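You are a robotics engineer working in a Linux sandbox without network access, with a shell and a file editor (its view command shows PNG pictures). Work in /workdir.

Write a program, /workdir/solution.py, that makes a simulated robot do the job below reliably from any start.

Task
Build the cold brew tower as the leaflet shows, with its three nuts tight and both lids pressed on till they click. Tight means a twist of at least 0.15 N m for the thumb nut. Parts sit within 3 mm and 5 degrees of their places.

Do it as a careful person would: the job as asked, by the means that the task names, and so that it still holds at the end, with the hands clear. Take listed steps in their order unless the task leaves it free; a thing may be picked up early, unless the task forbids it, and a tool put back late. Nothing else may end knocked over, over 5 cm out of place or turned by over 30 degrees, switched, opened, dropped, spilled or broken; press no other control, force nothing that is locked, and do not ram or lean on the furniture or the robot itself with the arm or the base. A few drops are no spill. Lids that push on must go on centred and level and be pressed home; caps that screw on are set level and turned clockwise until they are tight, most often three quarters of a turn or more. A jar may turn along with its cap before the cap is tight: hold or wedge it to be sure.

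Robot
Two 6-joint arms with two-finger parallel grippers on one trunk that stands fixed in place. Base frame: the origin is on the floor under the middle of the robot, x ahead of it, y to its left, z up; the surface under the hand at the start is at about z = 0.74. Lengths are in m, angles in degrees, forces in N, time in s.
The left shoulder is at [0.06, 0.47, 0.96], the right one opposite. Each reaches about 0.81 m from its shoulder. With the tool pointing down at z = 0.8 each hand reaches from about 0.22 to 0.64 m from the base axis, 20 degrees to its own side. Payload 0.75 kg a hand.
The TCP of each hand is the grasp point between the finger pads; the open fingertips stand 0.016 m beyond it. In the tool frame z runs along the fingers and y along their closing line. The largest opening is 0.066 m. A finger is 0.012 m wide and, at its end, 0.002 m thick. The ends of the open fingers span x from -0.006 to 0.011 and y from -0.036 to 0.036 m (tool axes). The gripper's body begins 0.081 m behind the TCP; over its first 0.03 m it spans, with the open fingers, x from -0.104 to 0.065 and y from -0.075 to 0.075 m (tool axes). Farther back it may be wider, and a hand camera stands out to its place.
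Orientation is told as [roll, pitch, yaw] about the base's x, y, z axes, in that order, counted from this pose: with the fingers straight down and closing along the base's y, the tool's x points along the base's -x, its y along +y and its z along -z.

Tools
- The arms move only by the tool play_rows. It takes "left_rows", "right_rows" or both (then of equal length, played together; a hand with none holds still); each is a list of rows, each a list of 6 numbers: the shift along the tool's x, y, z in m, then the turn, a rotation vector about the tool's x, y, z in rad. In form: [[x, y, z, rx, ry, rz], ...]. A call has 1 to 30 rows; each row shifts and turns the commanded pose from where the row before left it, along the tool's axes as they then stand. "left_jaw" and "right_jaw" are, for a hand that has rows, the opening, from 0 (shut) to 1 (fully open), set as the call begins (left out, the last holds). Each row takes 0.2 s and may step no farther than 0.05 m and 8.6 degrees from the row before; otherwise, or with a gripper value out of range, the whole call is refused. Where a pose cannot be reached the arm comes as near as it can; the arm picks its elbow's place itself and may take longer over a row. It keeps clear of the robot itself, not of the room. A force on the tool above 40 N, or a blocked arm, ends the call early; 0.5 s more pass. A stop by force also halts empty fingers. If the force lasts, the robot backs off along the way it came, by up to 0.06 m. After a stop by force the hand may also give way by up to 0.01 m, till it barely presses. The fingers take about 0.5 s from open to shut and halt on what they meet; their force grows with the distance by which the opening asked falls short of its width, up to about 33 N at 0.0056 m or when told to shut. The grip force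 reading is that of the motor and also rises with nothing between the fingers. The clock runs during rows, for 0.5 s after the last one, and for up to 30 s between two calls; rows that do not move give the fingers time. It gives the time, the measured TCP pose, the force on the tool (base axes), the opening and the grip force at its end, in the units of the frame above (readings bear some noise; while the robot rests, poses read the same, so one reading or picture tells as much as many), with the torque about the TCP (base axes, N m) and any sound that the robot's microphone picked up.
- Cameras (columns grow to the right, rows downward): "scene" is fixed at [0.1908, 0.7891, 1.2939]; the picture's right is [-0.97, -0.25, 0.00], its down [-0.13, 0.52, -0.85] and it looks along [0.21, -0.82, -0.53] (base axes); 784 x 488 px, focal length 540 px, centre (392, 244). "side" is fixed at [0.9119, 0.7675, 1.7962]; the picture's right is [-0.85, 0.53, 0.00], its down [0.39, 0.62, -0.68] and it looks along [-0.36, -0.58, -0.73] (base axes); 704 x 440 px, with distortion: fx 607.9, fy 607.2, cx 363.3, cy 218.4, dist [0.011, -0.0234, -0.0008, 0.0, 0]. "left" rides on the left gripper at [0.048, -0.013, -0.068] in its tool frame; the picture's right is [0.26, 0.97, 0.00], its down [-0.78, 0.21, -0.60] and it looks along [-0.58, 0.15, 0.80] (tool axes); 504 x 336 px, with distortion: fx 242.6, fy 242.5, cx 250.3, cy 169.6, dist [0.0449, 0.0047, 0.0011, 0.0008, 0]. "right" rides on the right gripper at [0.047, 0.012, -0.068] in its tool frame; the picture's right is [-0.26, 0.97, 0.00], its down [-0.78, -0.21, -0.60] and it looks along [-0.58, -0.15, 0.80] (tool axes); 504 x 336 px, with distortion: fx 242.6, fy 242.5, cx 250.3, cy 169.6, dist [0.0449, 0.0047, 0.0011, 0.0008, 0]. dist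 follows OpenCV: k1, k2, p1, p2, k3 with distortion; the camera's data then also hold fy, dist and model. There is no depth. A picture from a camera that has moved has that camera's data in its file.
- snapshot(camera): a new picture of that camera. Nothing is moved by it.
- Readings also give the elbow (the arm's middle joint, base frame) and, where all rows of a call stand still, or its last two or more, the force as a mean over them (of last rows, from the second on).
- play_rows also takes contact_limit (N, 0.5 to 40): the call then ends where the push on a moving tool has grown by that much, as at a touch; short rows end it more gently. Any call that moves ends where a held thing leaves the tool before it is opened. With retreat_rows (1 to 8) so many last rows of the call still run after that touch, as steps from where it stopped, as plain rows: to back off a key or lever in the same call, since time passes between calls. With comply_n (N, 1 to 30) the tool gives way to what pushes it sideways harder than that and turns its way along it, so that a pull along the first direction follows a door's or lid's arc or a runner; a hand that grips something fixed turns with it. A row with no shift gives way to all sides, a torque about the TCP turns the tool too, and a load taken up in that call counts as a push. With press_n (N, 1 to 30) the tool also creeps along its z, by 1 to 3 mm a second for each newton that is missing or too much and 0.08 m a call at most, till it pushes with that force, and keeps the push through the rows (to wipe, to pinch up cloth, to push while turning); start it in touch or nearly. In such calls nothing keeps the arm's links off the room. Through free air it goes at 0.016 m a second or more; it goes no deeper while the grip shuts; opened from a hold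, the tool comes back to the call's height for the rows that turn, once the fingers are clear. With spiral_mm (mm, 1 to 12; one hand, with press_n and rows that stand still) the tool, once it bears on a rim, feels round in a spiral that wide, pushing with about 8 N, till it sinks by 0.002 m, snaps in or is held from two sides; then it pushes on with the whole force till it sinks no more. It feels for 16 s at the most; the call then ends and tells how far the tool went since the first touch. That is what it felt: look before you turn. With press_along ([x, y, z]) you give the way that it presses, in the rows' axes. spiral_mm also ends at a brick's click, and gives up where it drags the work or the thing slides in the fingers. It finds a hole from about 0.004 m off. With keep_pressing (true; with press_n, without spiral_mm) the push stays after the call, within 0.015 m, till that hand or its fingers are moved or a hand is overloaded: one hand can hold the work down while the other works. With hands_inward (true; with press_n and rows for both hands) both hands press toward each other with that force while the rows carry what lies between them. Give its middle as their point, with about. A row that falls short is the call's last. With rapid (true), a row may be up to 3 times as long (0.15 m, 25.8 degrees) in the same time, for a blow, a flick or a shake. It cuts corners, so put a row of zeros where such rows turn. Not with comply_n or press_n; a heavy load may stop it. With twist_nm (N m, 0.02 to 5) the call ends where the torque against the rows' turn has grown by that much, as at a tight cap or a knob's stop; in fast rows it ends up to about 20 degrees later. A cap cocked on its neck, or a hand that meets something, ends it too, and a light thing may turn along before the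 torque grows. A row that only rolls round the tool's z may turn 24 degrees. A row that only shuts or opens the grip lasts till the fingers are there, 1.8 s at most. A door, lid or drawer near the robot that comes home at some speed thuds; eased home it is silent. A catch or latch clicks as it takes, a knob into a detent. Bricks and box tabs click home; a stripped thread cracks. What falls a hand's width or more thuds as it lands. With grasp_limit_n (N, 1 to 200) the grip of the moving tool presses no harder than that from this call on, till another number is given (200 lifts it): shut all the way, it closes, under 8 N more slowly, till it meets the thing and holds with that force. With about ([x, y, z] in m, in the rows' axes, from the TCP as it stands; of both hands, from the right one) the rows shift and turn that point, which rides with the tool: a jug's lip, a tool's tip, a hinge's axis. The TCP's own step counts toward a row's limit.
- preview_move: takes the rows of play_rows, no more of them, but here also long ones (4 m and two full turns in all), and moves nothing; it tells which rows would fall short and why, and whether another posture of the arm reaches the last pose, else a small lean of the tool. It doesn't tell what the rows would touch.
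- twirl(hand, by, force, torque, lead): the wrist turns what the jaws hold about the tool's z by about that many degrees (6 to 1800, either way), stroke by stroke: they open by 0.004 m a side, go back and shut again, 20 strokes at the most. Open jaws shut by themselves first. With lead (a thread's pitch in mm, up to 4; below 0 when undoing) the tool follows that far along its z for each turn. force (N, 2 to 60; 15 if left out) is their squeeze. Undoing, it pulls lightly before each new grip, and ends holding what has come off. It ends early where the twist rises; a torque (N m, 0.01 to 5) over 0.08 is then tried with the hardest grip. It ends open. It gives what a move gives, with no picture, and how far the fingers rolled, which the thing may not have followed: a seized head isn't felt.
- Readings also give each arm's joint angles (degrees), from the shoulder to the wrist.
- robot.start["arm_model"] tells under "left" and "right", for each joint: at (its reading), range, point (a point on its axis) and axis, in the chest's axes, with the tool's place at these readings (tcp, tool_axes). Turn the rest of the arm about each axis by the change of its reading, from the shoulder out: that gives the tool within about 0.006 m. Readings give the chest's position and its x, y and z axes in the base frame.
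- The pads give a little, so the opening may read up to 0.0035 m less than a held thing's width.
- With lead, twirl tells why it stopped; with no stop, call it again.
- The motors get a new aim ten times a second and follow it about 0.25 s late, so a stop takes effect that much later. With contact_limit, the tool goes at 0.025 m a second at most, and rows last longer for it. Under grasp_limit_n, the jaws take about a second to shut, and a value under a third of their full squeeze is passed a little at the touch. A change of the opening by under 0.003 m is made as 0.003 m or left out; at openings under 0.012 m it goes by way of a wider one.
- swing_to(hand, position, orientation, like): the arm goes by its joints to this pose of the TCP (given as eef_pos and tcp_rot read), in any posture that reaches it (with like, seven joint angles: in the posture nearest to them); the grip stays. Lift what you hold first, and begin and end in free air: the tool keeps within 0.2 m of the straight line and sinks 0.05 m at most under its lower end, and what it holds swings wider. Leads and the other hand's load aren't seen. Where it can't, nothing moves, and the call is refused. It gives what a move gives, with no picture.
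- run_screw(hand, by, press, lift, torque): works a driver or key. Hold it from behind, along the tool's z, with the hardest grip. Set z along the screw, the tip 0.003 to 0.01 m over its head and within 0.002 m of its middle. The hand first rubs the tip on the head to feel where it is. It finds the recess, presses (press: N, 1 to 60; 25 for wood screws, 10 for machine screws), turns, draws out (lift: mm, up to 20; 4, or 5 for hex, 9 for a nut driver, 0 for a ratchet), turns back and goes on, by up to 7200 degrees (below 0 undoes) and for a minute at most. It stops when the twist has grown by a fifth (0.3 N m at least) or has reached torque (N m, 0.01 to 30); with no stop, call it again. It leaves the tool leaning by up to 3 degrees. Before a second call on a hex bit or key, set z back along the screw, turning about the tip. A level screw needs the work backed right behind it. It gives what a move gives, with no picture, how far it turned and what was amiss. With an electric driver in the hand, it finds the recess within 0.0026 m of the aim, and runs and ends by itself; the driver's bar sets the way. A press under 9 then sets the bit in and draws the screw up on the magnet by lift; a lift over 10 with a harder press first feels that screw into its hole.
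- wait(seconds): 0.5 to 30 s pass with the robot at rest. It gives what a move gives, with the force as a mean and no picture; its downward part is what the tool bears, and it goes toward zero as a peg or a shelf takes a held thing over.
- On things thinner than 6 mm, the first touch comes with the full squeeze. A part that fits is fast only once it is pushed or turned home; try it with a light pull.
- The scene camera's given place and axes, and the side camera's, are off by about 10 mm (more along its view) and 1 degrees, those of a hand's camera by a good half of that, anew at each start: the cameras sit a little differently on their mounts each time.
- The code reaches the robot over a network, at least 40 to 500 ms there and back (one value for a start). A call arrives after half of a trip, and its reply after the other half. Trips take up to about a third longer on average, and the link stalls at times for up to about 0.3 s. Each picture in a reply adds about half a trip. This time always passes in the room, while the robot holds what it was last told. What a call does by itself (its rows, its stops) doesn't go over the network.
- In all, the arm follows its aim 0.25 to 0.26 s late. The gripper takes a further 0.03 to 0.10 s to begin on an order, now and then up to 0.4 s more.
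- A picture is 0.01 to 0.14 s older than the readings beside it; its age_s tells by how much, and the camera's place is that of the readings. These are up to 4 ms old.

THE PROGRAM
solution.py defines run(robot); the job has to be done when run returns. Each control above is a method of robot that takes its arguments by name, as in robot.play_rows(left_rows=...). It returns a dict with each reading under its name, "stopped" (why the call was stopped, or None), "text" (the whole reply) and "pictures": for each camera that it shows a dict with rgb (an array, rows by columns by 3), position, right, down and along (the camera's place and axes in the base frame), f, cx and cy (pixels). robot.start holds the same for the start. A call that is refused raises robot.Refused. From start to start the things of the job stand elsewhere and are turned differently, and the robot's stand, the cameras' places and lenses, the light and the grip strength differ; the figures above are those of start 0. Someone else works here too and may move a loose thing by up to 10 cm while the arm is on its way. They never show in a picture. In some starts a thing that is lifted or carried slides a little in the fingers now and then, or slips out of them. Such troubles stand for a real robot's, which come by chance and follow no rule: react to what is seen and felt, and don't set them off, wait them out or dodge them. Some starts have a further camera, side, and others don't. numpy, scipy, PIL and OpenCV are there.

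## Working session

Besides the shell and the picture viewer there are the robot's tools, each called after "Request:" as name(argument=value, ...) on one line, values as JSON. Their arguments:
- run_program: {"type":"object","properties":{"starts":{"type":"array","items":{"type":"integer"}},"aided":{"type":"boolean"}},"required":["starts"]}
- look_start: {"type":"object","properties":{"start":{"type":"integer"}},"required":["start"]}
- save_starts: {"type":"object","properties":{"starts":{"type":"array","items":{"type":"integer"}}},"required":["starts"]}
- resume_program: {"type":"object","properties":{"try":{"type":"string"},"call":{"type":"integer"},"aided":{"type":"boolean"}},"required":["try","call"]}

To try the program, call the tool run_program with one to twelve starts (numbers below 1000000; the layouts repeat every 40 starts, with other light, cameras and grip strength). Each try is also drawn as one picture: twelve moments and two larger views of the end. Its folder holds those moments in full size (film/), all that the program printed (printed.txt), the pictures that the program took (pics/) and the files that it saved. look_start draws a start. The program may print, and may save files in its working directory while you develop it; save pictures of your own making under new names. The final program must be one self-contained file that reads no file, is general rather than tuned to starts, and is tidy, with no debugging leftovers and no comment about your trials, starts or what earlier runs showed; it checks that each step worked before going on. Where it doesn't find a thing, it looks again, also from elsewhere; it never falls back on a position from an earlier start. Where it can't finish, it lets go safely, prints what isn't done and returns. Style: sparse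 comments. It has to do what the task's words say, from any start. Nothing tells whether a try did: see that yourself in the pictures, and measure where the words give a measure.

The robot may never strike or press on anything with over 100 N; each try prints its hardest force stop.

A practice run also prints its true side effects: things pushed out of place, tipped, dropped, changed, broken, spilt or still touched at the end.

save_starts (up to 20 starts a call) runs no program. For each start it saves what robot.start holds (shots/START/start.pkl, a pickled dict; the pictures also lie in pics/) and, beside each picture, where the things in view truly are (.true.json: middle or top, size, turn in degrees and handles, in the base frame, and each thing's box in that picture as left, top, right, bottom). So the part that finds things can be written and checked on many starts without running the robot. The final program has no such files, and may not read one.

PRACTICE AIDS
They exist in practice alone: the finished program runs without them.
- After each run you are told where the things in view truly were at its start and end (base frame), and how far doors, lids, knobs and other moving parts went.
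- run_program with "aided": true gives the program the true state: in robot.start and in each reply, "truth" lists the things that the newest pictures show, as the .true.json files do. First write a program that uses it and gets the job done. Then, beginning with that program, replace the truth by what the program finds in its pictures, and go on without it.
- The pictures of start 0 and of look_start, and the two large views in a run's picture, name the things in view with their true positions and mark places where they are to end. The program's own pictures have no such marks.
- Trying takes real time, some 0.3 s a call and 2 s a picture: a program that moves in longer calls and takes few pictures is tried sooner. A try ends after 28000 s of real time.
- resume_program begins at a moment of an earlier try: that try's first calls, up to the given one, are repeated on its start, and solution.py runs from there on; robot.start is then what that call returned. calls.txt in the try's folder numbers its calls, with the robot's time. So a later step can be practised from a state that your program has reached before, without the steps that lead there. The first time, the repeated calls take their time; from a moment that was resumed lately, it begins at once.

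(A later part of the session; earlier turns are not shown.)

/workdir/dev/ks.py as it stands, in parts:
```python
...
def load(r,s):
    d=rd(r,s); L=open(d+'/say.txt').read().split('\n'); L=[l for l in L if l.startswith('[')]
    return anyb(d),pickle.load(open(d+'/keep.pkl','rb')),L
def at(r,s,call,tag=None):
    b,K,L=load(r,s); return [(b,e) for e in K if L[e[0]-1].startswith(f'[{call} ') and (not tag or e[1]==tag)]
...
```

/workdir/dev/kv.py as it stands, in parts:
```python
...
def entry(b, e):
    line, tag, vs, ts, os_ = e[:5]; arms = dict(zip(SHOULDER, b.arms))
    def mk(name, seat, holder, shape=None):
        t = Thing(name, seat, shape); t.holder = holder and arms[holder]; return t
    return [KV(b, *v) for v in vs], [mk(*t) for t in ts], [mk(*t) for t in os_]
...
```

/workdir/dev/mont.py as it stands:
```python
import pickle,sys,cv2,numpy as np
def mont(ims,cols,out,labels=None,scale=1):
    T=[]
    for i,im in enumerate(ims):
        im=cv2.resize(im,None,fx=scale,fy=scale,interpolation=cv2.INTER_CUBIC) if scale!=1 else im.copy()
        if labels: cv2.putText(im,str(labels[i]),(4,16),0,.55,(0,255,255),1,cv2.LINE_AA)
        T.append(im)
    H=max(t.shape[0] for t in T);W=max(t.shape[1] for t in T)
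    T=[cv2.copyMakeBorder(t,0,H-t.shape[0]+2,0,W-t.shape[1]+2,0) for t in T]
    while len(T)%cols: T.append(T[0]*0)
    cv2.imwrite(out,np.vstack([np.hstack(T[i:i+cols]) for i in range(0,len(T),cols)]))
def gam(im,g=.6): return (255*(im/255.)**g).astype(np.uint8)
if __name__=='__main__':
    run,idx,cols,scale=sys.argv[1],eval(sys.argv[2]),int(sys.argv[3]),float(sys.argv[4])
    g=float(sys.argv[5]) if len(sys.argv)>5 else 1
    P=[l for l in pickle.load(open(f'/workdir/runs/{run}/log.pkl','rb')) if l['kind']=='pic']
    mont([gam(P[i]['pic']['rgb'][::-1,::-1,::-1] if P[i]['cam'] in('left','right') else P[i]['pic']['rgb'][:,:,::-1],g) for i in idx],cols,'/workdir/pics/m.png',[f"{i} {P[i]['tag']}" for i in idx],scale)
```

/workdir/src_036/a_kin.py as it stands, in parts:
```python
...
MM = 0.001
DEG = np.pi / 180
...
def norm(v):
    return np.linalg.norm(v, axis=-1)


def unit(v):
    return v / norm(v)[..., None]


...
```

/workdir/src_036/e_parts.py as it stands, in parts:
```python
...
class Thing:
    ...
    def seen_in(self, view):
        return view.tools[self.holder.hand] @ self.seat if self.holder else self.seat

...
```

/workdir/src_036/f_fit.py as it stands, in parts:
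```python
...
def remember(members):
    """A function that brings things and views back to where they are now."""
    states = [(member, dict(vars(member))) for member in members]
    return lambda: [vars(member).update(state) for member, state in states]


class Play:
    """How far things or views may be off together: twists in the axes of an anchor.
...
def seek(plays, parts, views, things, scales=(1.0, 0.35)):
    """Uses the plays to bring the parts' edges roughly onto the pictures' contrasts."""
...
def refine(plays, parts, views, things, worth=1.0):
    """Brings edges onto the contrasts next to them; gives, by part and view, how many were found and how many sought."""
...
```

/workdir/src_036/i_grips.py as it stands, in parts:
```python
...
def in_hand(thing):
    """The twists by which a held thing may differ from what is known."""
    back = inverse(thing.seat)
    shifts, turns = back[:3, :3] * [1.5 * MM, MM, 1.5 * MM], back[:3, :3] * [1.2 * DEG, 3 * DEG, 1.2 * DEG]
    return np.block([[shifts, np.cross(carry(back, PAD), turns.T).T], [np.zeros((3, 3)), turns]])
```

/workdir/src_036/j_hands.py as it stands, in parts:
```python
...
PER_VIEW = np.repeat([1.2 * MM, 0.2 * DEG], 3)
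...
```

```bash
cd /workdir/dev; cat lib.py; cat > z1.py <<'EOF'
from ks import *
import sys
for x in sys.argv[1:]:
    r,s,call=x.split(':')
    b,e=at(r,s,call,'gauge')[0]
    V,T,O=entry(b,e); load=T[0]; things=T+O
    print(x, [ (t.name) for t in T], len(O))
    for k,v in enumerate(V):
        und=remember([v,load])
        if k==0:
            p=Play(load,in_hand(load)); f,sg=refine([p],[load],[v],things); print('  own',f.sum(),sg.sum()); und(); continue
        f0,s0=refine([Play(load,PER_VIEW*0.1,[v])],[load],[v],things); und()
        p=Play(load,np.repeat([6*MM,0.3*DEG],3),[v]); seek([p],[load],[v],things,(1,0.35,0.15)); f,sg=refine([p],[load],[v],things)
        print('  view',k,v.arm.hand,'was',f0.sum(),s0.sum(),'now',f.sum(),sg.sum(),'shift(world)',(load.seen_in(v)[:3,:3]@(p.spread@p.used)[:3]*1000).round(1),'ray',unit(load.seen_in(v)[:3,3]-v.eye).round(2), 'dist',round(norm(load.seen_in(v)[:3,3]-v.eye),3))
        und()
    und=remember([*V,load])
    p=Play(load,np.repeat([6*MM,0.3*DEG],3),V[1:]); seek([p],[load],V[1:],things,(1,0.35,0.15)); f,sg=refine([p],[load],V[1:],things)
    print('  joint',f,sg,(load.seen_in(V[1])[:3,:3]@(p.spread@p.used)[:3]*1000).round(1))
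EOF
OMP_NUM_THREADS=1 python3 z1.py 36:225:275 36:225:288 36:225:313 36:225:326 36:225:341 36:233:303 36:233:315 36:233:327 36:233:337 36:233:353 36:233:363 36:233:378; head -3 ../runs/036_start225/say.txt | cut -c1-600;  head -3 ../runs/036_start233/say.txt | cut -c1-600
```

```text
import glob,sys,types,pickle,json,time
_m=sys.modules.setdefault('sol',types.ModuleType('sol'))
for _f in sorted(glob.glob('/workdir/src/*.py'))+['/workdir/dev/harness.py']: exec(compile(open(_f).read(),_f,'exec'),_m.__dict__)
globals().update({k:v for k,v in _m.__dict__.items() if not k.startswith('__')})
sol=_m;_m._register()
sys.path.insert(0,'/workdir/dev')
from mont import mont,gam
def rundir(n): return glob.glob(f'/workdir/runs/{int(n):03d}_*')[0]
def ld(n,name): return pickle.load(open(f'{rundir(n)}/{name}.pkl','rb'))
def upright(v,g=.7): return gam(np.ascontiguousarray(v.rgb[::-1,::-1,::-1]),g)
def ld(n,name,s=None): return pickle.load(open(glob.glob(f'/workdir/runs/{int(n):03d}_start{"*" if s is None else s}')[0]+f'/{name}.pkl','rb'))
def overlay(v,things,around=None,size=320,zoom=None,others=None,g=1):
    c=around if around is not None else things[0];T=c.seen_in(v);px=v.project(carry(T,c.shape.skin));px=np.clip(px,0,[503,335]);lo,hi=px.min(0),px.max(0)
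    S=max(hi-lo)*1.15+10 if zoom is None else zoom;k=size/S;o=(lo+hi)/2-S/2
    im=cv2.warpAffine(np.clip(v.tones,0,255).astype(np.uint8)[...,::-1],np.array([[k,0,-o[0]*k],[0,k,-o[1]*k]]),(size,size),flags=cv2.INTER_CUBIC)
    for t,col in zip(things,itertools.cycle([(0,255,0),(255,0,255),(0,255,255)])):
        P,_=outline(t,v,others or things)
        for p in (v.project(carry(t.seen_in(v),P))-o)*k: cv2.circle(im,(int(p[0]*8),int(p[1]*8)),6,col,-1,cv2.LINE_AA,3)
    return np.ascontiguousarray(im[::-1,::-1])
36:225:275 ['brown lid', 'beaker'] 18
  own 95.0 114.0
  view 1 left was 59.0 100.0 now 53.0 98.0 shift(world) [0.8 1.4 0.1] ray [ 0.49 -0.86 -0.09] dist 0.234
  view 2 left was 64.0 98.0 now 63.0 97.0 shift(world) [-0.9 -0.3  0. ] ray [ 0.96  0.26 -0.1 ] dist 0.236
  joint [[55. 64.]] [[98. 98.]] [ 1.1  3.2 -0.1]
36:225:288 ['brown lid', 'beaker'] 18
  own 99.0 117.0
  view 1 left was 88.0 109.0 now 90.0 108.0 shift(world) [ 0.  -0.  -0.1] ray [ 0.98 -0.02 -0.22] dist 0.192
  view 2 left was 46.0 98.0 now 63.0 99.0 shift(world) [ 5.4 -0.9 -0.1] ray [-0.02 -1.   -0.02] dist 0.19
  joint [[81. 52.]] [[113.  97.]] [ 5.5  0.5 -1.2]
36:225:313 ['brown lid', 'beaker'] 18
  own 92.0 115.0
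  view 1 left was 23.0 98.0 now 57.0 98.0 shift(world) [-0.1  2.5  5.4] ray [ 0.   -1.   -0.06] dist 0.193
  view 2 left was 19.0 112.0 now 86.0 112.0 shift(world) [-2.6  2.1 -4. ] ray [ 0.98 -0.   -0.19] dist 0.191
  joint [[46. 85.]] [[ 97. 112.]] [-2.6  2.1 -4. ]
36:225:326 ['brown lid', 'beaker'] 18
  own 85.0 114.0
  view 1 left was 64.0 101.0 now 73.0 101.0 shift(world) [-1.   1.6  0.1] ray [ 0.69 -0.7  -0.17] dist 0.19
  view 2 left was 108.0 130.0 now 107.0 130.0 shift(world) [ 0.2  0.1 -0. ] ray [-0.5  -0.84 -0.2 ] dist 0.186
  joint [[ 65. 108.]] [[101. 130.]] [ 0.2  0.1 -0. ]
36:225:341 ['brown lid', 'beaker'] 18
  own 94.0 120.0
  view 1 left was 99.0 129.0 now 96.0 129.0 shift(world) [0.4 0.9 0.3] ray [-0.49 -0.8  -0.34] dist 0.188
  view 2 left was 35.0 94.0 now 63.0 91.0 shift(world) [1.9 5.6 0.1] ray [ 0.67 -0.67 -0.32] dist 0.195
  joint [[104.  44.]] [[130.  92.]] [-0.3 -0.9 -0.3]
36:233:303 ['brown lid', 'beaker'] 18
  own 87.0 121.0
  view 1 left was 55.0 112.0 now 89.0 112.0 shift(world) [ 7.2 -0.7  2.9] ray [-0.51 -0.86 -0.1 ] dist 0.239
  view 2 left was 56.0 103.0 now 62.0 102.0 shift(world) [-1.2  2.   0.1] ray [ 0.7  -0.71 -0.09] dist 0.24
  joint [[56. 66.]] [[112. 103.]] [-0.1  0.3 -0.1]
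36:233:315 ['brown lid', 'beaker'] 18
  own 98.0 123.0
  view 1 left was 61.0 84.0 now 62.0 85.0 shift(world) [ 1.6 -1.  -0.4] ray [ 0.68 -0.69 -0.22] dist 0.192
  view 2 left was 93.0 147.0 now 118.0 146.0 shift(world) [ 7.1 -3.1 -0.2] ray [-0.52 -0.85 -0.03] dist 0.154
  joint [[60. 90.]] [[ 84. 147.]] [-0.7  0.8  0.1]
36:233:327 ['brown lid', 'beaker'] 18
  own 90.0 123.0
  view 1 left was 78.0 123.0 now 88.0 122.0 shift(world) [ 3.9 -1.2 -0.1] ray [-0.52 -0.85 -0.09] dist 0.148
  view 2 left was 73.0 98.0 now 83.0 99.0 shift(world) [ 2.2 -1.7 -0.8] ray [ 0.69 -0.67 -0.26] dist 0.189
  joint [[90. 66.]] [[130.  99.]] [ 2.7 -2.2 -0.2]
36:233:337 ['brown lid', 'beaker'] 18
  own 93.0 124.0
  view 1 left was 43.0 104.0 now 59.0 108.0 shift(world) [ 9.7 -7.6 -4.6] ray [ 0.7  -0.68 -0.21] dist 0.175
  view 2 left was 89.0 126.0 now 84.0 124.0 shift(world) [ 4.4  4.6 -0.7] ray [-0.52 -0.85  0.02] dist 0.149
  joint [[44. 89.]] [[103. 127.]] [-0.1 -0.6  0. ]
36:233:353 ['brown lid', 'beaker'] 18
  own 90.0 120.0
  view 1 left was 113.0 156.0 now 125.0 156.0 shift(world) [0.4 1.3 0. ] ray [-0.5  -0.86 -0.09] dist 0.152
  view 2 left was 61.0 77.0 now 67.0 79.0 shift(world) [-0.6  1.   0.3] ray [ 0.66 -0.69 -0.29] dist 0.2
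  joint [[126.  66.]] [[156.  79.]] [-0.   0.5  0. ]
36:233:363 ['brown lid', 'beaker'] 18
  own 94.0 124.0
  view 1 left was 53.0 92.0 now 61.0 96.0 shift(world) [ 1.2 -0.1 -0.3] ray [ 0.69 -0.7  -0.2 ] dist 0.192
  view 2 left was 96.0 122.0 now 96.0 123.0 shift(world) [-0.4 -0.7  0.1] ray [-0.49 -0.87  0.03] dist 0.149
  joint [[63. 90.]] [[ 97. 122.]] [ 0.6  0.6 -0.1]
36:233:378 ['brown lid', 'beaker'] 18
  own 92.0 119.0
  view 1 left was 71.0 125.0 now 62.0 126.0 shift(world) [ 1.2 -2.7 -0.6] ray [-0.5  -0.85 -0.15] dist 0.149
  view 2 left was 46.0 92.0 now 45.0 100.0 shift(world) [  2.7   3.7 -13. ] ray [ 0.67 -0.7  -0.25] dist 0.197
  joint [[61. 48.]] [[125.  94.]] [ 1.8 -1.9 -0.4]
[95 179 292] stock 2.0 doubt [] wanted  found 20
[95 179 296] CHECKPOINT 0
[95 179 296] ===== coaster
[95 178 291] stock 2.0 doubt [] wanted  found 20
[95 178 297] CHECKPOINT 0
[95 178 297] ===== coaster
```

View /workdir/runs/036_start233/film.png

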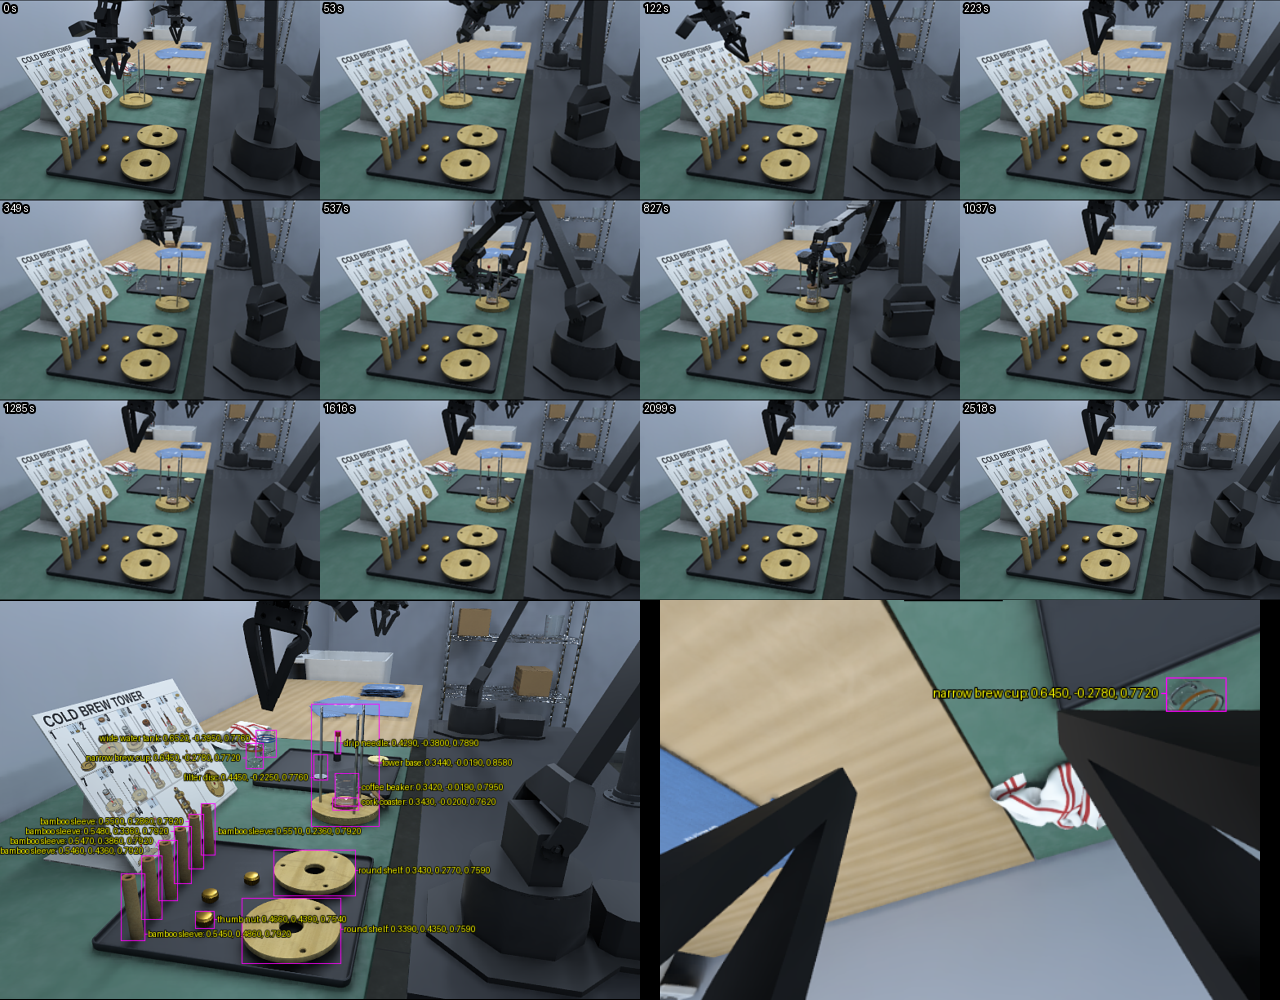

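View /workdir/runs/036_start235/film.png

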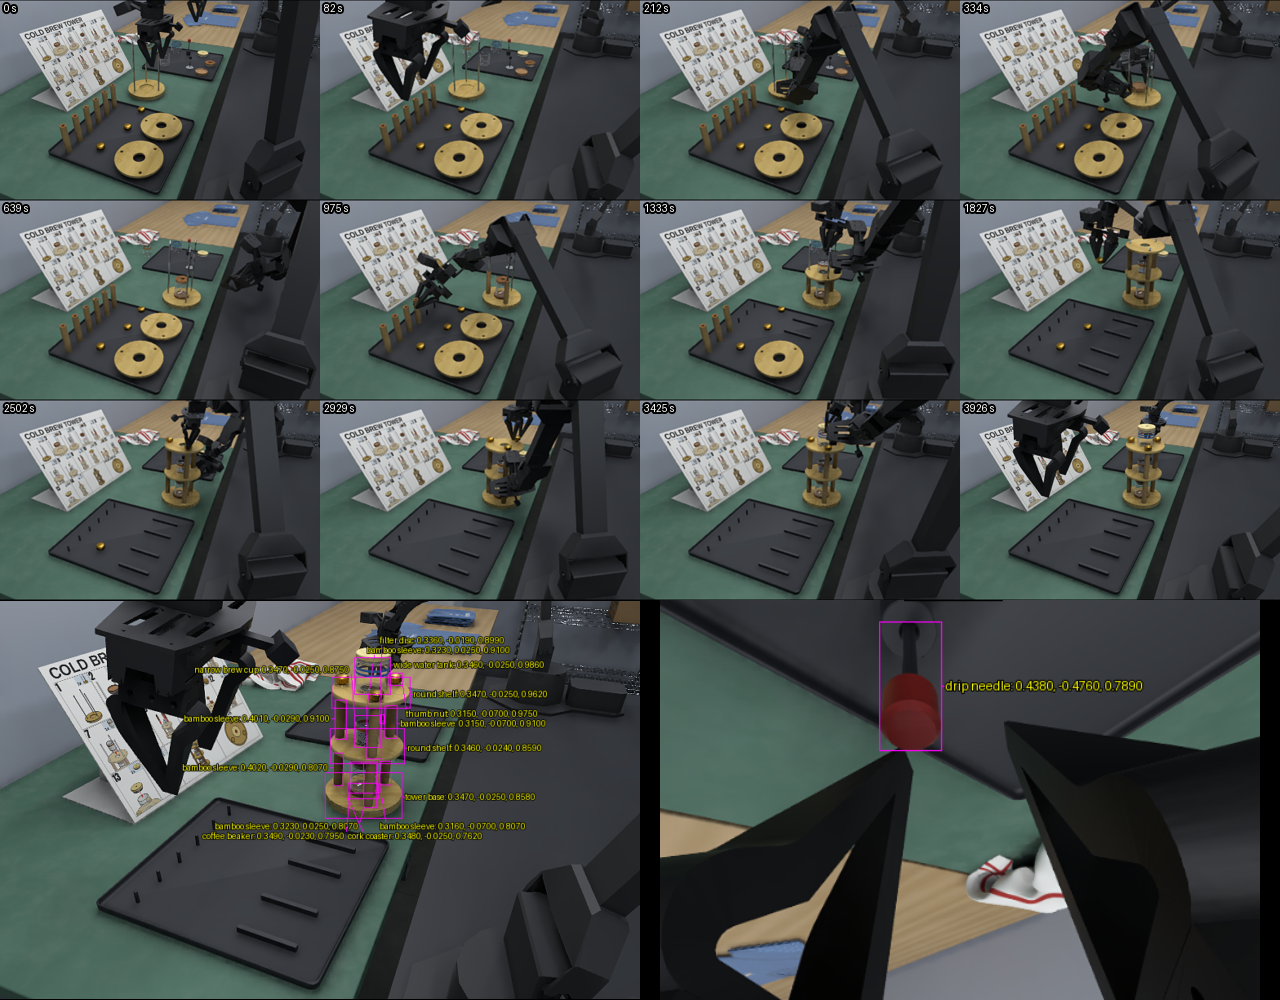

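```bash
cd /workdir; grep -n "=====\|TROUBLE\|ODD" runs/036_start235/say.txt | cut -c1-200; awk '/===== needle/{f=1} f' runs/036_start235/say.txt | cut -c1-200 | head -50
```

```text
3:[94 143 282] ===== coaster
30:[189 372 523] ===== beaker
53:[252 484 678] ===== brown lid
84:[336 660 896] ODD play_rows {'heard': 'snap'}
95:[370 738 975] ===== sleeve
122:[428 850 1106] ===== sleeve
148:[482 943 1215] ===== sleeve
175:[539 1042 1331] ===== shelf
201:[594 1145 1481] ===== cup
225:[650 1242 1596] ===== filter
248:[713 1356 1739] ===== sleeve
271:[770 1454 1894] ===== sleeve
294:[824 1546 2010] ===== sleeve
317:[878 1635 2116] ===== shelf
339:[925 1717 2214] ===== nut
346:[947 1756 2246] TROUBLE Trouble("the nut wasn't caught")
412:[1154 2169 3783] ODD play_rows {'stopped': 'stopped in row 14 (right hand): the torque grew by the amount asked; the commanded pose is now the measured one', 'stopped in row 14 (right hand)': 'the
424:[1192 2228 3933] ===== nut
464:[1315 2514 4924] ODD play_rows {'stopped': 'stopped in row 4 (left hand): the torque grew by the amount asked; the commanded pose is now the measured one', 'stopped in row 4 (left hand)': 'the tor
473:[1344 2573 5239] ODD play_rows {'stopped': 'stopped in row 5 (left hand): the torque grew by the amount asked; the commanded pose is now the measured one', 'stopped in row 5 (left hand)': 'the tor
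480:[1367 2619 5503] ODD play_rows {'stopped': 'stopped in row 7 (left hand): the torque grew by the amount asked; the commanded pose is now the measured one', 'stopped in row 7 (left hand)': 'the tor
492:[1404 2680 5660] ===== nut
543:[1564 3055 7078] ODD play_rows {'stopped': 'stopped in row 19 (right hand): the torque grew by the amount asked; the commanded pose is now the measured one', 'stopped in row 19 (right hand)': 'the
555:[1600 3112 7222] ===== tank
576:[1652 3201 7325] ===== pale lid
633:[1799 3462 7983] ODD play_rows {'heard': 'snap'}
636:[1800 3463 7987] ===== needle
644:[1820 3494 8008] TROUBLE Trouble("the needle wasn't caught")
655:[1850 3556 8051] TROUBLE Trouble("the needle wasn't caught")
665:[1884 3619 8097] TROUBLE Trouble("the needle wasn't caught")
676:[1914 3674 8140] TROUBLE Trouble("the needle wasn't caught")
686:[1948 3736 8188] TROUBLE Trouble("the needle wasn't caught")
697:[1977 3790 8232] TROUBLE Trouble("the needle wasn't caught")
708:[2008 3851 8278] TROUBLE Trouble("the needle wasn't caught")
721:[2048 3926 8336] TROUBLE Trouble("the needle wasn't caught")
750:    say('TROUBLE', repr(error) if isinstance(error, Trouble) else _tb.format_exc())  #D
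753:    if REC and a and str(a[0]) == 'TROUBLE' and sum(' TROUBLE ' in l for l in LINES) > MAX_TROUBLE or REC and _time.time() - T0 > MAX_REAL and str(a[0]) != 'real' and not str(a[0]).startswith('Tra
[1800 3463 7987] ===== needle
[1806 3476 7997] inspect needle 0.92 [ 0.06 -1.46 -0.63] [ 438.92 -475.16  741.52]
[1806 3476 7998] plan needle right 0.49 (0.0, 19, 0.086, array([  -7.,   26.,  100.,   13.,   70., -145.]))
[1810 3482 8002] last look 0.86 1.05 [-0.54 -0.02 -0.42]
[1815 3488 8005] reach [19.48  2.06  4.74] [4.3 0.1 0.2]
[1816 3489 8006] reach [19.19  2.05  4.22] [5.  1.4 0. ]
[1817 3490 8006] reach [19.01  1.54  4.22] [3.7 0.4 0.8]
[1819 3493 8008] grip 0.0 [18.67  1.43  4.16]
[1820 3494 8008] TROUBLE Trouble("the needle wasn't caught")
[1831 3518 8024] tower 0.71 [0.68 0.74] [ 956. 1024.] [ 0.48 -1.2   0.76] [-0.06  0.08 -0.21] 0.34 arms [0.07 0.46 0.58]
[1831 3518 8025] tower 0.7 [0.67 0.74] [ 957. 1024.] [-0.05  0.04  0.48] [-0.05  0.05  0.03] 0.41 arms [0.04 0.49 0.98]
[1831 3518 8026] tower 0.7 [0.67 0.74] [ 955. 1024.] [ 0.   -0.02  0.25] [-0.02  0.03 -0.01] 0.45 arms [0.05 0.47 1.15]
[1835 3531 8035] inspect needle 0.85 [-0.05 -0.43 -0.37] [ 438.33 -475.62  740.72]
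[1835 3531 8036] plan needle right 0.48 (0.0, 20, 0.086, array([  7.,  26., 101., -15.,  68., 147.]))
[1840 3545 8045] last look 0.89 0.98 [ 0.85 -0.9  -0.09]
[1845 3550 8048] reach [18.64  2.6   7.87] [1.6 0.2 1.2]
[1846 3551 8049] reach [18.46  2.6   7.77] [1.5 0.6 1.1]
[1847 3552 8049] reach [18.72  2.61  7.47] [1.9 1.  0.9]
[1849 3555 8051] grip 0.0 [18.33  1.47  6.69]
[1850 3556 8051] TROUBLE Trouble("the needle wasn't caught")
[1862 3584 8069] tower 0.69 [0.72 0.67] [1022. 1074.] [-0.43  0.01  0.24] [ 0.01 -0.02 -0.12] 0.42 arms [-0.66 -0.12  1.75]
[1862 3584 8070] tower 0.69 [0.72 0.67] [1022. 1074.] [-0.01  0.01  0.14] [ 0.   -0.01  0.01] 0.41 arms [-0.66 -0.12  1.86]
[1862 3584 8071] tower 0.69 [0.72 0.67] [1022. 1074.] [0.   0.   0.08] [ 0.   -0.01 -0.  ] 0.41 arms [-0.65 -0.12  1.91]
[1867 3599 8082] inspect needle 0.88 [0.89 0.47 0.41] [ 440.07 -476.05  741.03]
[1867 3599 8083] plan needle right 0.48 (0.0, 23, 0.086, array([  9.,  11., 126., -34.,  32.,  79.]))
[1871 3605 8088] last look 0.88 1.02 [ 0.34  0.09 -0.01]
[1876 3611 8091] reach [20.64  5.05  4.6 ] [ 3.3 -0.1  8. ]
[1878 3613 8093] last look 0.92 1.28 [ 0.56 -0.56 -0.16]
[1883 3619 8097] reach [23.67  6.79  7.03] [ 5.2  0.9 10.2]
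[1884 3619 8097] TROUBLE Trouble("the needle wasn't caught")
[1895 3642 8113] tower 0.74 [0.72 0.76] [1036.  914.] [-0.08 -0.33  0.11] [ 0.01 -0.01  0.06] 0.39 arms [-0.65  0.34  1.13]
[1895 3642 8114] tower 0.74 [0.72 0.76] [1036.  910.] [0.02 0.01 0.04] [ 0.   -0.01 -0.  ] 0.38 arms [-0.69  0.25  1.29]
[1895 3642 8115] tower 0.74 [0.72 0.76] [1036.  915.] [-0.02 -0.01  0.05] [ 0.   -0.01 -0.  ] 0.38 arms [-0.64  0.35  1.19]
[1900 3656 8125] inspect needle 0.84 [-0.93 -0.05  0.02] [ 440.03 -476.56  740.88]
[1900 3656 8127] plan needle right 0.48 (0.0, 18, 0.086, array([ -10.,   18.,  114.,   23.,   52., -121.]))
[1904 3662 8131] last look 0.86 1.07 [0.07 0.65 0.07]
[1909 3668 8135] reach [24.24 -0.42 10.78] [ 6.6 -0.9  4.5]
[1910 3669 8136] reach [24.14 -0.42 10.68] [ 6.6 -1.   5.1]
[1911 3670 8137] reach [24.13 -0.4  10.68] [ 6.8 -1.4  4.5]
[1913 3673 8139] grip 0.0 [19.08 -0.88  7.05]
[1914 3674 8140] TROUBLE Trouble("the needle wasn't caught")
[1926 3701 8160] tower 0.72 [0.73 0.71] [1039. 1066.] [-0.    0.32  0.03] [-0.01 -0.    0.07] 0.38 arms [-0.83 -0.46  2.03]
[1926 3701 8160] tower 0.72 [0.72 0.72] [1039. 1066.] [0.01 0.02 0.03] [-0.01 -0.01  0.  ] 0.39 arms [-0.88 -0.5   2.05]
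[1926 3701 8161] tower 0.72 [0.73 0.71] [1039. 1066.] [-0.01 -0.01  0.02] [-0.01 -0.   -0.  ] 0.39 arms [-0.83 -0.46  2.07]
[1931 3715 8172] inspect needle 0.9 [-1.    0.2  -0.01] [ 439.09 -475.71  740.93]
[1931 3715 8173] plan needle right 0.48 (0.0, 23, 0.086, array([ 12.,  15., 121., -34.,  44., 115.]))
[1935 3722 8178] last look 0.83 1.03 [-0.86 -0.74  0.07]
[1940 3728 8182] reach [22.63  4.61  7.17] [2.9 1.2 7.1]
[1942 3729 8184] last look 0.89 1.16 [-0.41 -1.85 -0.56]
[1947 3735 8188] reach [24.62  5.74  8.92] [ 3.   0.9 10.5]
```

```bash
cd /workdir/dev; cat m10.py; cat harness.py | head -80; sed -n 1808,1822p ../runs/036_start235/calls.txt | cut -c1-400
```

```text
from lib import *
import sys
s,a,z=map(int,sys.argv[1:4])
for c in ld(35,'calls',s):
    if a<=c[0]<=z:
        o=c[3]; print(c[0],c[1],[k for k in c[2] if 'rows' in k or 'jaw' in k], c[2].get('camera',''), o.get('time'), o.get('right_eef_pos'),o.get('right_tcp_rot'),o.get('right_joint angles'))


# ================================================================ DEV HARNESS (not in the final program)
import sys as _sys, types as _types, pickle as _pickle, time as _time, traceback as _tb, os as _os
np.set_printoptions(precision=2, suppress=True, linewidth=200)
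_mod = _sys.modules.setdefault('sol', _types.ModuleType('sol'))
def _register():
    for _k, _v in list(globals().items()):
        if isinstance(_v, type) and _v.__module__ in (globals().get('__name__'), 'builtins', 'sol') and _k[0] != '_' and _v.__name__ == _k:
            try: _v.__module__ = 'sol'; setattr(_mod, _k, _v)
            except TypeError: pass
class Rec:
    def __init__(s, robot):
        s.r = robot; s.start = robot.start; s.Refused = getattr(robot, 'Refused', Exception); s.n = 0; s.log = []; s.t = robot.start.get('time', 0); s.truth = robot.start.get('truth')
    def __getattr__(s, name):
        if name.startswith('__'): raise AttributeError(name)
        f = getattr(s.r, name)
        def call(**kw):
            s.n += 1
            try: o = f(**kw)
            except Exception as e:
                say('REFUSED', name, repr(e)[:300]); raise
            s.t = o.get('time', s.t)
            if 'truth' in o: s.truth = o['truth']
            s.log.append((s.n, name, kw, {k: v for k, v in o.items() if k not in ('pictures', 'text')}))
            odd = {k: v for k, v in o.items() if v is not None and name != 'snapshot' and k not in ('text', 'time', 'pictures', 'truth', 'taken', 'taken ', 'chest position', 'chest axes', 'stops so far', 'truth') and not k.startswith(('left_', 'right_')) and 'joints allow' not in k}
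            if odd: say('ODD', name, str(odd)[:260])
            return o
        return call
    def __reduce__(s): return (type(None), ())
MAX_TROUBLE, MAX_REAL, T0 = 8, 11000, _time.time()
REC = None; LINES = []; KEEP = []
def say(*a):
    LINES.append(f"[{REC.n if REC else 0} {REC.t if REC else 0:.0f} {_time.time() - T0:.0f}] " + ' '.join(str(x) for x in a))
    if REC and a and str(a[0]) == 'TROUBLE' and sum(' TROUBLE ' in l for l in LINES) > MAX_TROUBLE or REC and _time.time() - T0 > MAX_REAL and str(a[0]) != 'real' and not str(a[0]).startswith('Traceback'): raise KeyboardInterrupt('dev cap')
    if not REC: print(LINES[-1])
    elif len(LINES) % 10 == 0: open('say.txt', 'w').write('\n'.join(LINES) + '\n')
def save(name, obj):
    _register(); _pickle.dump(obj, open(name + '.pkl', 'wb'))
def harnessed(fn):
    def run(robot):
        global REC
        REC = Rec(robot); t = _time.time()
        try: fn(REC)
        except BaseException: say(_tb.format_exc()); print(_tb.format_exc()[-300:])
        finally:
            say('real', round(_time.time() - t), 'cpu', round(_time.process_time()))
            open('say.txt', 'w').write('\n'.join(LINES) + '\n'); save('calls', REC.log); save('keep', KEEP); print(LINES[-1])
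    return run
def keep(tag, views, things, b):
    if not things or not views: return
    KEEP.append((len(LINES), tag, [(v.arm.hand, _png(v), v.pose, v.tools, v.widths) for v in views],
                 [(t.name, t.seat, t.holder and t.holder.hand, t.shape if t.name == 'tower' else None) for t in things],
                 [(t.name, t.seat, t.holder and t.holder.hand) for t in b.things if t not in things], REC and REC.truth))
def restore(robot, path, n=0):
    _register()
    b = _pickle.load(open(path, 'rb')); robot.n = getattr(b, 'call_no', n)
    for a in b.arms: a.robot = robot; a.__dict__.setdefault('way_out', None); a.__dict__.setdefault('snags', [])
    for t in b.things: t.shape = SHAPES[t.name]; t.__dict__.setdefault('covers', set()); t.__dict__.setdefault('home', None)
    return b
def checkpoint(b, name):
    b.call_no = REC.n; say('CHECKPOINT', name); save('cp_' + name, b)
    open('say.txt', 'w').write('\n'.join(LINES) + '\n')
def dump_stock(b, views, spots):
    for v in views: v.__dict__.pop('tones', None)
    if b.built: save(f'stock{REC.n}', (b, views, spots, REC.truth))
def start_no(): return int(_os.getcwd().split('start')[-1])
def _png(v):
    if not hasattr(v, 'png'): v.png = cv2.imencode('.jpg', v.rgb, [cv2.IMWRITE_JPEG_QUALITY, 97, cv2.IMWRITE_JPEG_SAMPLING_FACTOR, cv2.IMWRITE_JPEG_SAMPLING_FACTOR_444])[1]
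    return v.png
1808 3479.9 s play_rows
1809 3481.9 s play_rows
1810 3481.9 s snapshot
1811 3483.1 s play_rows
1812 3484.0 s play_rows
1813 3485.0 s play_rows
1814 3485.9 s play_rows
1815 3487.7 s play_rows
1816 3488.7 s play_rows
1817 3489.6 s play_rows
1818 3490.6 s play_rows
1819 3492.7 s play_rows
1820 3493.7 s play_rows
1821 3495.0 s play_rows
1822 3500.2 s play_rows
```

```bash
cd /workdir; cat src/a_kin.py src/b_space.py
```

```text
"""Builds the cold brew tower with two arms, guided by the hand cameras."""
import collections
import contextlib
import functools
import itertools

import cv2
import numpy as np
from scipy import ndimage, sparse
from scipy.spatial import ConvexHull, cKDTree
from scipy.spatial.transform import Rotation

MM = 0.001
DEG = np.pi / 180
UP = np.array([0.0, 0.0, 1.0])
TABLE, TRAY = 0.74, 0.745


class Trouble(Exception):
    pass


class Halted(Trouble):
    pass


class NoWay(Trouble):
    pass


class Awkward(Trouble):
    """A part sits in the hand so that it has to be taken anew."""


# ---------------------------------------------------------------- kinematics

SHOULDER = {"left": np.array([0.06, 0.47, 0.96]), "right": np.array([0.06, -0.47, 0.96])}
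SENSE = {"left": np.array([-1, 1, 1, -1, 1, -1.0]), "right": np.ones(6)}
UPPER_ARM, FOREARM, HAND = np.array([0.05955, 0.0, 0.3]), 0.3, 0.19974
LOWEST = np.radians([-110, -60, 22, -160, -80, -162])
HIGHEST = np.radians([110, 68.5, 160, 160, 119, 162])
DOWN = np.diag([-1.0, 1.0, -1.0])


def norm(v):
    return np.linalg.norm(v, axis=-1)


def unit(v):
    return v / norm(v)[..., None]


def turn(axis, angle):
    c, s = np.cos(angle), np.sin(angle)
    i, j = (axis + 1) % 3, (axis + 2) % 3
    m = np.zeros(np.shape(angle) + (3, 3))
    m[..., axis, axis] = 1
    m[..., i, i], m[..., j, j], m[..., j, i], m[..., i, j] = c, c, s, -s
    return m


def from_rotvec(v):
    return Rotation.from_rotvec(v).as_matrix()


def to_rotvec(m):
    return Rotation.from_matrix(m).as_rotvec()


def frame(rotation=None, position=(0, 0, 0)):
    rotation = np.eye(3) if rotation is None else rotation
    t = np.zeros(np.broadcast_shapes(rotation.shape[:-2], np.shape(position)[:-1]) + (4, 4))
    t[..., :3, :3], t[..., :3, 3], t[..., 3, 3] = rotation, position, 1
    return t


def inverse(t):
    return np.linalg.inv(t)


def carry(t, points):
    return np.asarray(points) @ np.swapaxes(t[..., :3, :3], -1, -2) + (
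        t[..., None, :3, 3] if t.ndim > 2 else t[:3, 3])


def shifted(t, shift):
    return frame(t[..., :3, :3], t[..., :3, 3] + shift)


def heading(angle):
    return np.array([np.cos(angle), np.sin(angle), 0.0])


def bearing(v):
    return np.arctan2(v[1], v[0])


def wrap(angle, period=2 * np.pi):
    return (angle + period / 2) % period - period / 2


def aim(azimuth, tilt, roll=0.0):
    """Tool axes with the fingers leaning by tilt from straight down towards azimuth."""
    return turn(2, azimuth) @ turn(1, -tilt) @ DOWN @ turn(2, roll)


def links(hand, q):
    """The tool's pose, a point on each joint's axis, and the axes."""
    q = np.asarray(q)
    waist = turn(2, q[..., 0])
    upper = waist @ turn(1, q[..., 1])
    fore = upper @ turn(1, q[..., 2])
    rolled = fore @ turn(2, q[..., 3])
    tool = rolled @ turn(1, q[..., 4]) @ turn(2, q[..., 5])
    elbow = SHOULDER[hand] + upper @ UPPER_ARM
    wrist = elbow + FOREARM * fore[..., 2]
    shoulder = SHOULDER[hand] + 0 * elbow
    points = np.stack([shoulder, shoulder, elbow, wrist, wrist, wrist], -2)
    axes = np.stack([waist[..., 2], waist[..., 1], waist[..., 1], fore[..., 2], rolled[..., 1], tool[..., 2]], -2)
    return frame(tool, wrist + HAND * tool[..., 2]), points, axes


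def forward(hand, q):
    return links(hand, q)[0]


def jacobian(hand, q, point=None):
    pose, points, axes = links(hand, q)
    point = pose[:3, 3] if point is None else point
    return np.hstack([np.cross(axes, point - points), axes]).T


def joints(hand, pose, like=None):
    """Elbow-up joint angles for a pose, the wrist as near to like as it gets; None out of reach."""
    r = pose[:3, :3]
    w = pose[:3, 3] - HAND * r[:, 2] - SHOULDER[hand]
    d, upper = norm(w), norm(UPPER_ARM)
    if not 0.1 < d < upper + FOREARM:
        return None
    slope = np.arctan2(np.hypot(w[0], w[1]), w[2])
    q0 = bearing(w)
    q1 = slope - np.arccos((upper**2 + d * d - FOREARM**2) / (2 * upper * d)) - np.arctan2(UPPER_ARM[0], UPPER_ARM[2])
    q2 = slope + np.arccos((FOREARM**2 + d * d - upper**2) / (2 * FOREARM * d)) - q1
    m = (turn(2, q0) @ turn(1, q1 + q2)).T @ r
    near = 0.0 if like is None else like[3]
    q3 = near + wrap(np.arctan2(m[1, 2], m[0, 2]) - near, np.pi)
    m = turn(2, q3).T @ m
    q4 = np.arctan2(m[0, 2], m[2, 2])
    m = turn(1, q4).T @ m
    q5 = np.arctan2(m[1, 0], m[0, 0])
    return np.array([q0, q1, q2, q3, q4, q5 if like is None else like[5] + wrap(q5 - like[5])])


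def gravity_torque(hand, q):
    pose, points, axes = links(hand, q)
    elbow, wrist, along = points[..., 2, :], points[..., 3, :], pose[..., :3, 2]
    masses = [(0.8, (SHOULDER[hand] + elbow) / 2, 2), (0.7, 0.39 * elbow + 0.61 * wrist, 3),
              (0.75, wrist + 0.084 * along, 5)]
    return sum(-9.81 * mass * np.cross(axes, centre[..., None, :] - points)[..., 2] * (np.arange(6) < count)
               for mass, centre, count in masses)


def blend(start, end, count):
    """Poses evenly spaced from start (left out) to end."""
    t = np.arange(1, count + 1)[:, None] / count
    spin = to_rotvec(end[:3, :3] @ start[:3, :3].T)
    return frame(from_rotvec(t * spin) @ start[:3, :3], start[:3, 3] + t * (end[:3, 3] - start[:3, 3]))


def twisted(pose, twist):
    """A pose shifted and turned in its own axes."""
    return pose @ frame(from_rotvec(twist[3:]), twist[:3])


def apart(a, b):
    """Distance and angle between two poses."""
    return norm(a[..., :3, 3] - b[..., :3, 3]), norm(to_rotvec(a[..., :3, :3] @ np.swapaxes(b[..., :3, :3], -1, -2)))


def trace(hand, poses, like=None):
    """Joint angles through a row of poses; None if one is out of reach."""
    path = []
    for pose in poses:
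        like = joints(hand, pose, like)
        if like is None:
            return None
        path.append(like)


def leeway(path):
    """The least angle between a path and the ends of the joints' travel."""
    return min((path - LOWEST).min(), (HIGHEST - path).min())


# ---------------------------------------------------------------- clearance

# Cross-sections (z, x from, x to, y from, y to) in mm, in the axes that the right tool has with the joints beyond at zero.
FINGER = [(16, -2, 8.5, 0, 2), (0, -8, 13, 0, 10), (-20, -17, 20, 1, 19), (-40, -25, 27, 2, 25),
          (-55, -30, 29, 3, 28), (-81, -21, 20, 3, 28)]
PALM = [[(-79, -32, 27, -75, 75), (-100, -32, 27, -75, 75), (-109, -30, 20, -75, 75)],
        [(-106, -40, 14, -17, 17), (-126, -40, 14, -17, 17), (-132, -40, 19, -19, 19)],
        [(-68, 55, 59, 4, 24), (-79, 44, 66, 4, 24), (-91, 48, 54, 4, 24)],
        [(-79, 20, 50, 8, 20), (-88, 20, 50, 8, 20)],
        [(-98, -110, -104, -23, 23), (-116, -121, -56, -23, 23), (-123, -123, -56, -23, 23), (-139, -92, -78, -23, 23)],
        [(-113, -70, -38, -16, 16), (-134, -70, -38, -16, 16)]]
WRIST = [(-131, -36, 13, -16, 16), (-141, -36, 13, -29, 29), (-168, -36, 13, -29, 29), (-213, -13, 13, -29, 29)]
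CUFF = [(-186, -19, 19, -25, 25), (-245, -21, 21, -25, 25), (-268, -33, 33, -33, 33)]
BEAM = [(-268, -22, 22, -48, 48), (-325, -22, 22, -48, 48), (-360, -20, 20, -20, 20), (-420, -20, 20, -20, 20),
        (-460, -28, 28, -52, 52), (-525, -28, 28, -52, 52)]
CHAIN = np.tri(4, 6, 2)
LEVER = np.array([0.75, 0.75, 0.55, 0.2, 0.22, 0.12])
PARKED = {"left": np.radians([12, -22, 105, 0, 85, 0]), "right": np.radians([-12, -22, 105, 0, 85, 0])}
FULLY_OPEN, UPPER_RADIUS, ROOMY, FAR = 0.066, 0.05, 0.022, 0.06


def pieces(hand, width):
    half = width / MM / 2
    fingers = [[(z, x0, x1, side * (half + y0), side * (half + y1)) for z, x0, x1, y0, y1 in FINGER] for side in (1, -1)]
    mirror = np.array([1, 1, 1, 1, 1] if hand == "right" else [1, 1, 1, -1, -1])
    return [np.array(piece) * mirror * MM for piece in fingers + PALM]


def spaced(a, b, step):
    return np.linspace(a, b, int(np.ceil(np.max(np.abs(np.subtract(b, a))) / step)) + 1)


def skin(sections, step):
    points = []
    levels = np.vstack([spaced(a, b, step)[1:] for a, b in zip(sections, sections[1:])])
    for i, (z, x0, x1, y0, y1) in enumerate([sections[0], *levels]):
        x, y = np.meshgrid(spaced(x0, x1, step), spaced(y0, y1, step))
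        outside = np.ones(x.shape, bool)
        outside[1:-1, 1:-1] = i in (0, len(levels))
        points.append(np.column_stack([x[outside], y[outside], np.full(outside.sum(), z)]))
    return np.vstack(points)


@functools.cache
def link_points(hand, width_mm, fine):
    """Points on the forearm, its rolling end, the wrist and the hand."""
    links = [skin(np.array(piece) * MM, step * MM if fine else 0.02) for piece, step in ((BEAM, 13), (CUFF, 9), (WRIST, 6))]
    return links + [np.vstack([skin(piece, 0.006 if fine else 0.02) for piece in pieces(hand, width_mm * MM)])]


@functools.cache
def hand_planes(hand, width_mm):
    return [ConvexHull(skin(piece, 1.0)).equations for piece in pieces(hand, width_mm * MM)]


def posed(hand, q, body):
    return [carry(link, points) for link, points in zip(forward(hand, q * CHAIN), body)]


def gap_to_rings(points, rings):
    """Distance from points to upright rings, each (x, y, inner radius, outer radius, low, high)."""
    x, y, z = np.moveaxis(points.astype(np.float32), -1, 0)[..., None]
    cx, cy, inner, outer, low, high = np.asarray(rings, np.float32).reshape(-1, 6).T
    r = np.sqrt((x - cx) ** 2 + (y - cy) ** 2)
    aside, over = np.maximum(r - outer, inner - r), np.maximum(z - high, low - z)
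    return np.where(np.minimum(aside, over) > 0, np.sqrt(aside**2 + over**2), np.maximum(aside, over)).min(-1, initial=1)


def gap_to_segment(points, a, b):
    t = np.clip((points - a) @ (b - a) / ((b - a) @ (b - a)), 0, 1)
    return norm(points - a - t[..., None] * (b - a))


class Space:
    """What one arm has to keep clear of, as things stand now."""

    def __init__(self, arm, rings, leaflet, width=None, load=True, other=True):
        self.hand, self.snags, self.leaflet, partner = arm.hand, arm.snags, leaflet, arm.partner
        self.rings = np.array([[*SHOULDER[h][:2], 0, 0.085, 0, 0.99] for h in SHOULDER] + list(rings))
        self.bodies = {fine: arm.body(fine, width, load) for fine in (True, False)}
        self.offset, self.bare = arm.offset, arm.body(False, width, False)
        self.other, self.other_as_read = (other and cKDTree(np.vstack(
            [points for q in (partner.q, *partner.ahead) for points in posed(partner.hand, q - offset, partner.body(True, None, load))]))
            for offset, load in ((0, True), (partner.offset, False)))
        self.other_upper = links(partner.hand, partner.q)[1][[0, 2]]

    def gap(self, points, reach):
        """The least distance from the points to anything, if it is within reach."""
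        x, y, z = points.T
        centre, normal = self.leaflet
        behind = np.maximum((centre - points) @ normal, np.maximum(z - 1.01, np.abs(y - centre[1]) - 0.24))
        gap = min(reach, z.min() - TABLE + 0.006, behind.min(), np.maximum(x - 0.19, z - 0.84).min(),
                  gap_to_segment(points, *self.other_upper).min() - UPPER_RADIUS)
        low, high = points.min(0), points.max(0)
        beside = norm(self.rings[:, :2] - np.clip(self.rings[:, :2], low[:2], high[:2])) - self.rings[:, 3]
        near = self.rings[np.maximum(beside, low[2] - self.rings[:, 5]) < max(gap, 0)]
        if len(near):
            gap = min(gap, gap_to_rings(points[z < near[:, 5].max() + FAR], near).min())
        if self.other and gap > 0:
            gap = min(gap, self.other.query(points, distance_upper_bound=gap)[0].min())
        return gap

    def clearance(self, q, fine=True):
        body = posed(self.hand, q, self.bodies[fine])
        gap = min(gap_to_segment(body[-1], *links(self.hand, q)[1][[0, 2]]).min() - 0.04, 0.03 if fine else FAR)
        for points in body[::-1]:
            gap = self.gap(points, gap)
        if self.other and gap > 0:
            # The robot itself keeps its arms apart by their readings.
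            points = np.vstack(posed(self.hand, q - self.offset, self.bare))
            gap = min(gap, self.other_as_read.query(points, distance_upper_bound=gap + 6 * MM)[0].min() - 6 * MM)
        return gap

    def free(self, a, b, margin):
        """Whether the joints can go straight from a to b; margin gives the clearance needed at each posture."""
        if any(self.clearance(q, False) < margin(q) for q in a + np.outer([0.5, 0.2, 0.8], b - a)):
            return False
        t = 0.0
        while t < 1:
            q = a + t * (b - a)
            gap = self.clearance(q, False) - 0.012
            if gap < margin(q):
                gap = self.clearance(q)
            if gap < margin(q):
                return False
            t += max(gap - margin(q) / 2, 0.008) / max(LEVER @ np.abs(b - a), 1e-6)
        return True

    def exits(self, root):
        """Postures a little up or back from one."""
        pose, back = forward(self.hand, root), -heading(root[0])
        ways = itertools.product((0.05, 0.12, 0.22), (UP, -pose[:3, 2], unit(UP + back), back))
        postures = [joints(self.hand, shifted(pose, length * direction), root) for length, direction in ways]
        return [q for q in postures if q is not None and leeway(q) > 0]

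    def route(self, start, goal, thorough=True):
        """Corners of a free path for the joints, both ends included; it may be tight only near tight ends."""
        ends = np.array([start, goal])
        margins = np.array([min(0.8 * gap, gap - MM) for gap in map(self.clearance, ends)])

        @functools.cache
        def free(a, b, growth):
            return self.free(np.array(a), np.array(b), lambda q: min(ROOMY, *(margins + growth * np.abs(q - ends) @ LEVER)))

        if free(tuple(start), tuple(goal), 0.06):
            return [start, goal]
        outs, ins = ([[tuple(end)]] + [[tuple(end), tuple(q)] for q in self.exits(end)] for end in ends)
        options = sorted(itertools.product(outs, [[], [tuple(PARKED[self.hand])]], ins), key=lambda option: (
            np.abs(np.diff(option[0] + option[1] + option[2][::-1], axis=0)).max(1) + 0.3).sum())
        for growth, (out, via, back) in itertools.product((0.06, 0.0)[:1 + thorough], options):
            middle = out[-1:] + via + back[-1:]
            if all(free(way[0], way[-1], 0.0) for way in (out, back)) and all(map(free, middle, middle[1:], [growth] * 2)):
                return list(np.array(out + via + back[::-1]))
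        trees = [[list(np.array(way)) for way in ways if free(way[0], way[-1], 0.0)] or [[end]]
                 for ways, end in zip((outs, ins), ends)]
        return self.wander(trees, lambda q: min(ROOMY, *margins), 900 * thorough)

    def wander(self, trees, margin, patience):
        rng = np.random.default_rng()
        for step in range(patience):
            mine, theirs = trees[step % 2], trees[1 - step % 2]
            wish = rng.uniform(LOWEST, HIGHEST) * [0.7, 0.7, 0.9, 0.6, 1, 0.7]
            branch = min(mine, key=lambda b: norm(b[-1] - wish))
            q = branch[-1] + (wish - branch[-1]) * min(1, rng.uniform(0.1, 0.8) / norm(wish - branch[-1]))
            if leeway(q) < 0 or not self.free(branch[-1], q, margin):
                continue
            mine.append(branch + [q])
            meeting = min(theirs, key=lambda b: norm(b[-1] - q))
            if self.free(q, meeting[-1], margin):
                path = (mine[-1] + meeting[::-1])[::-1 if step % 2 else 1]
                short = path[:1]
                while len(path) > 1:
                    path = path[next(i for i in range(len(path) - 1, 0, -1)
                                     if i == 1 or self.free(path[0], path[i], margin)):]
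                    short.append(path[0])
                return short
        raise NoWay(f"no free way for the {self.hand} arm")
```

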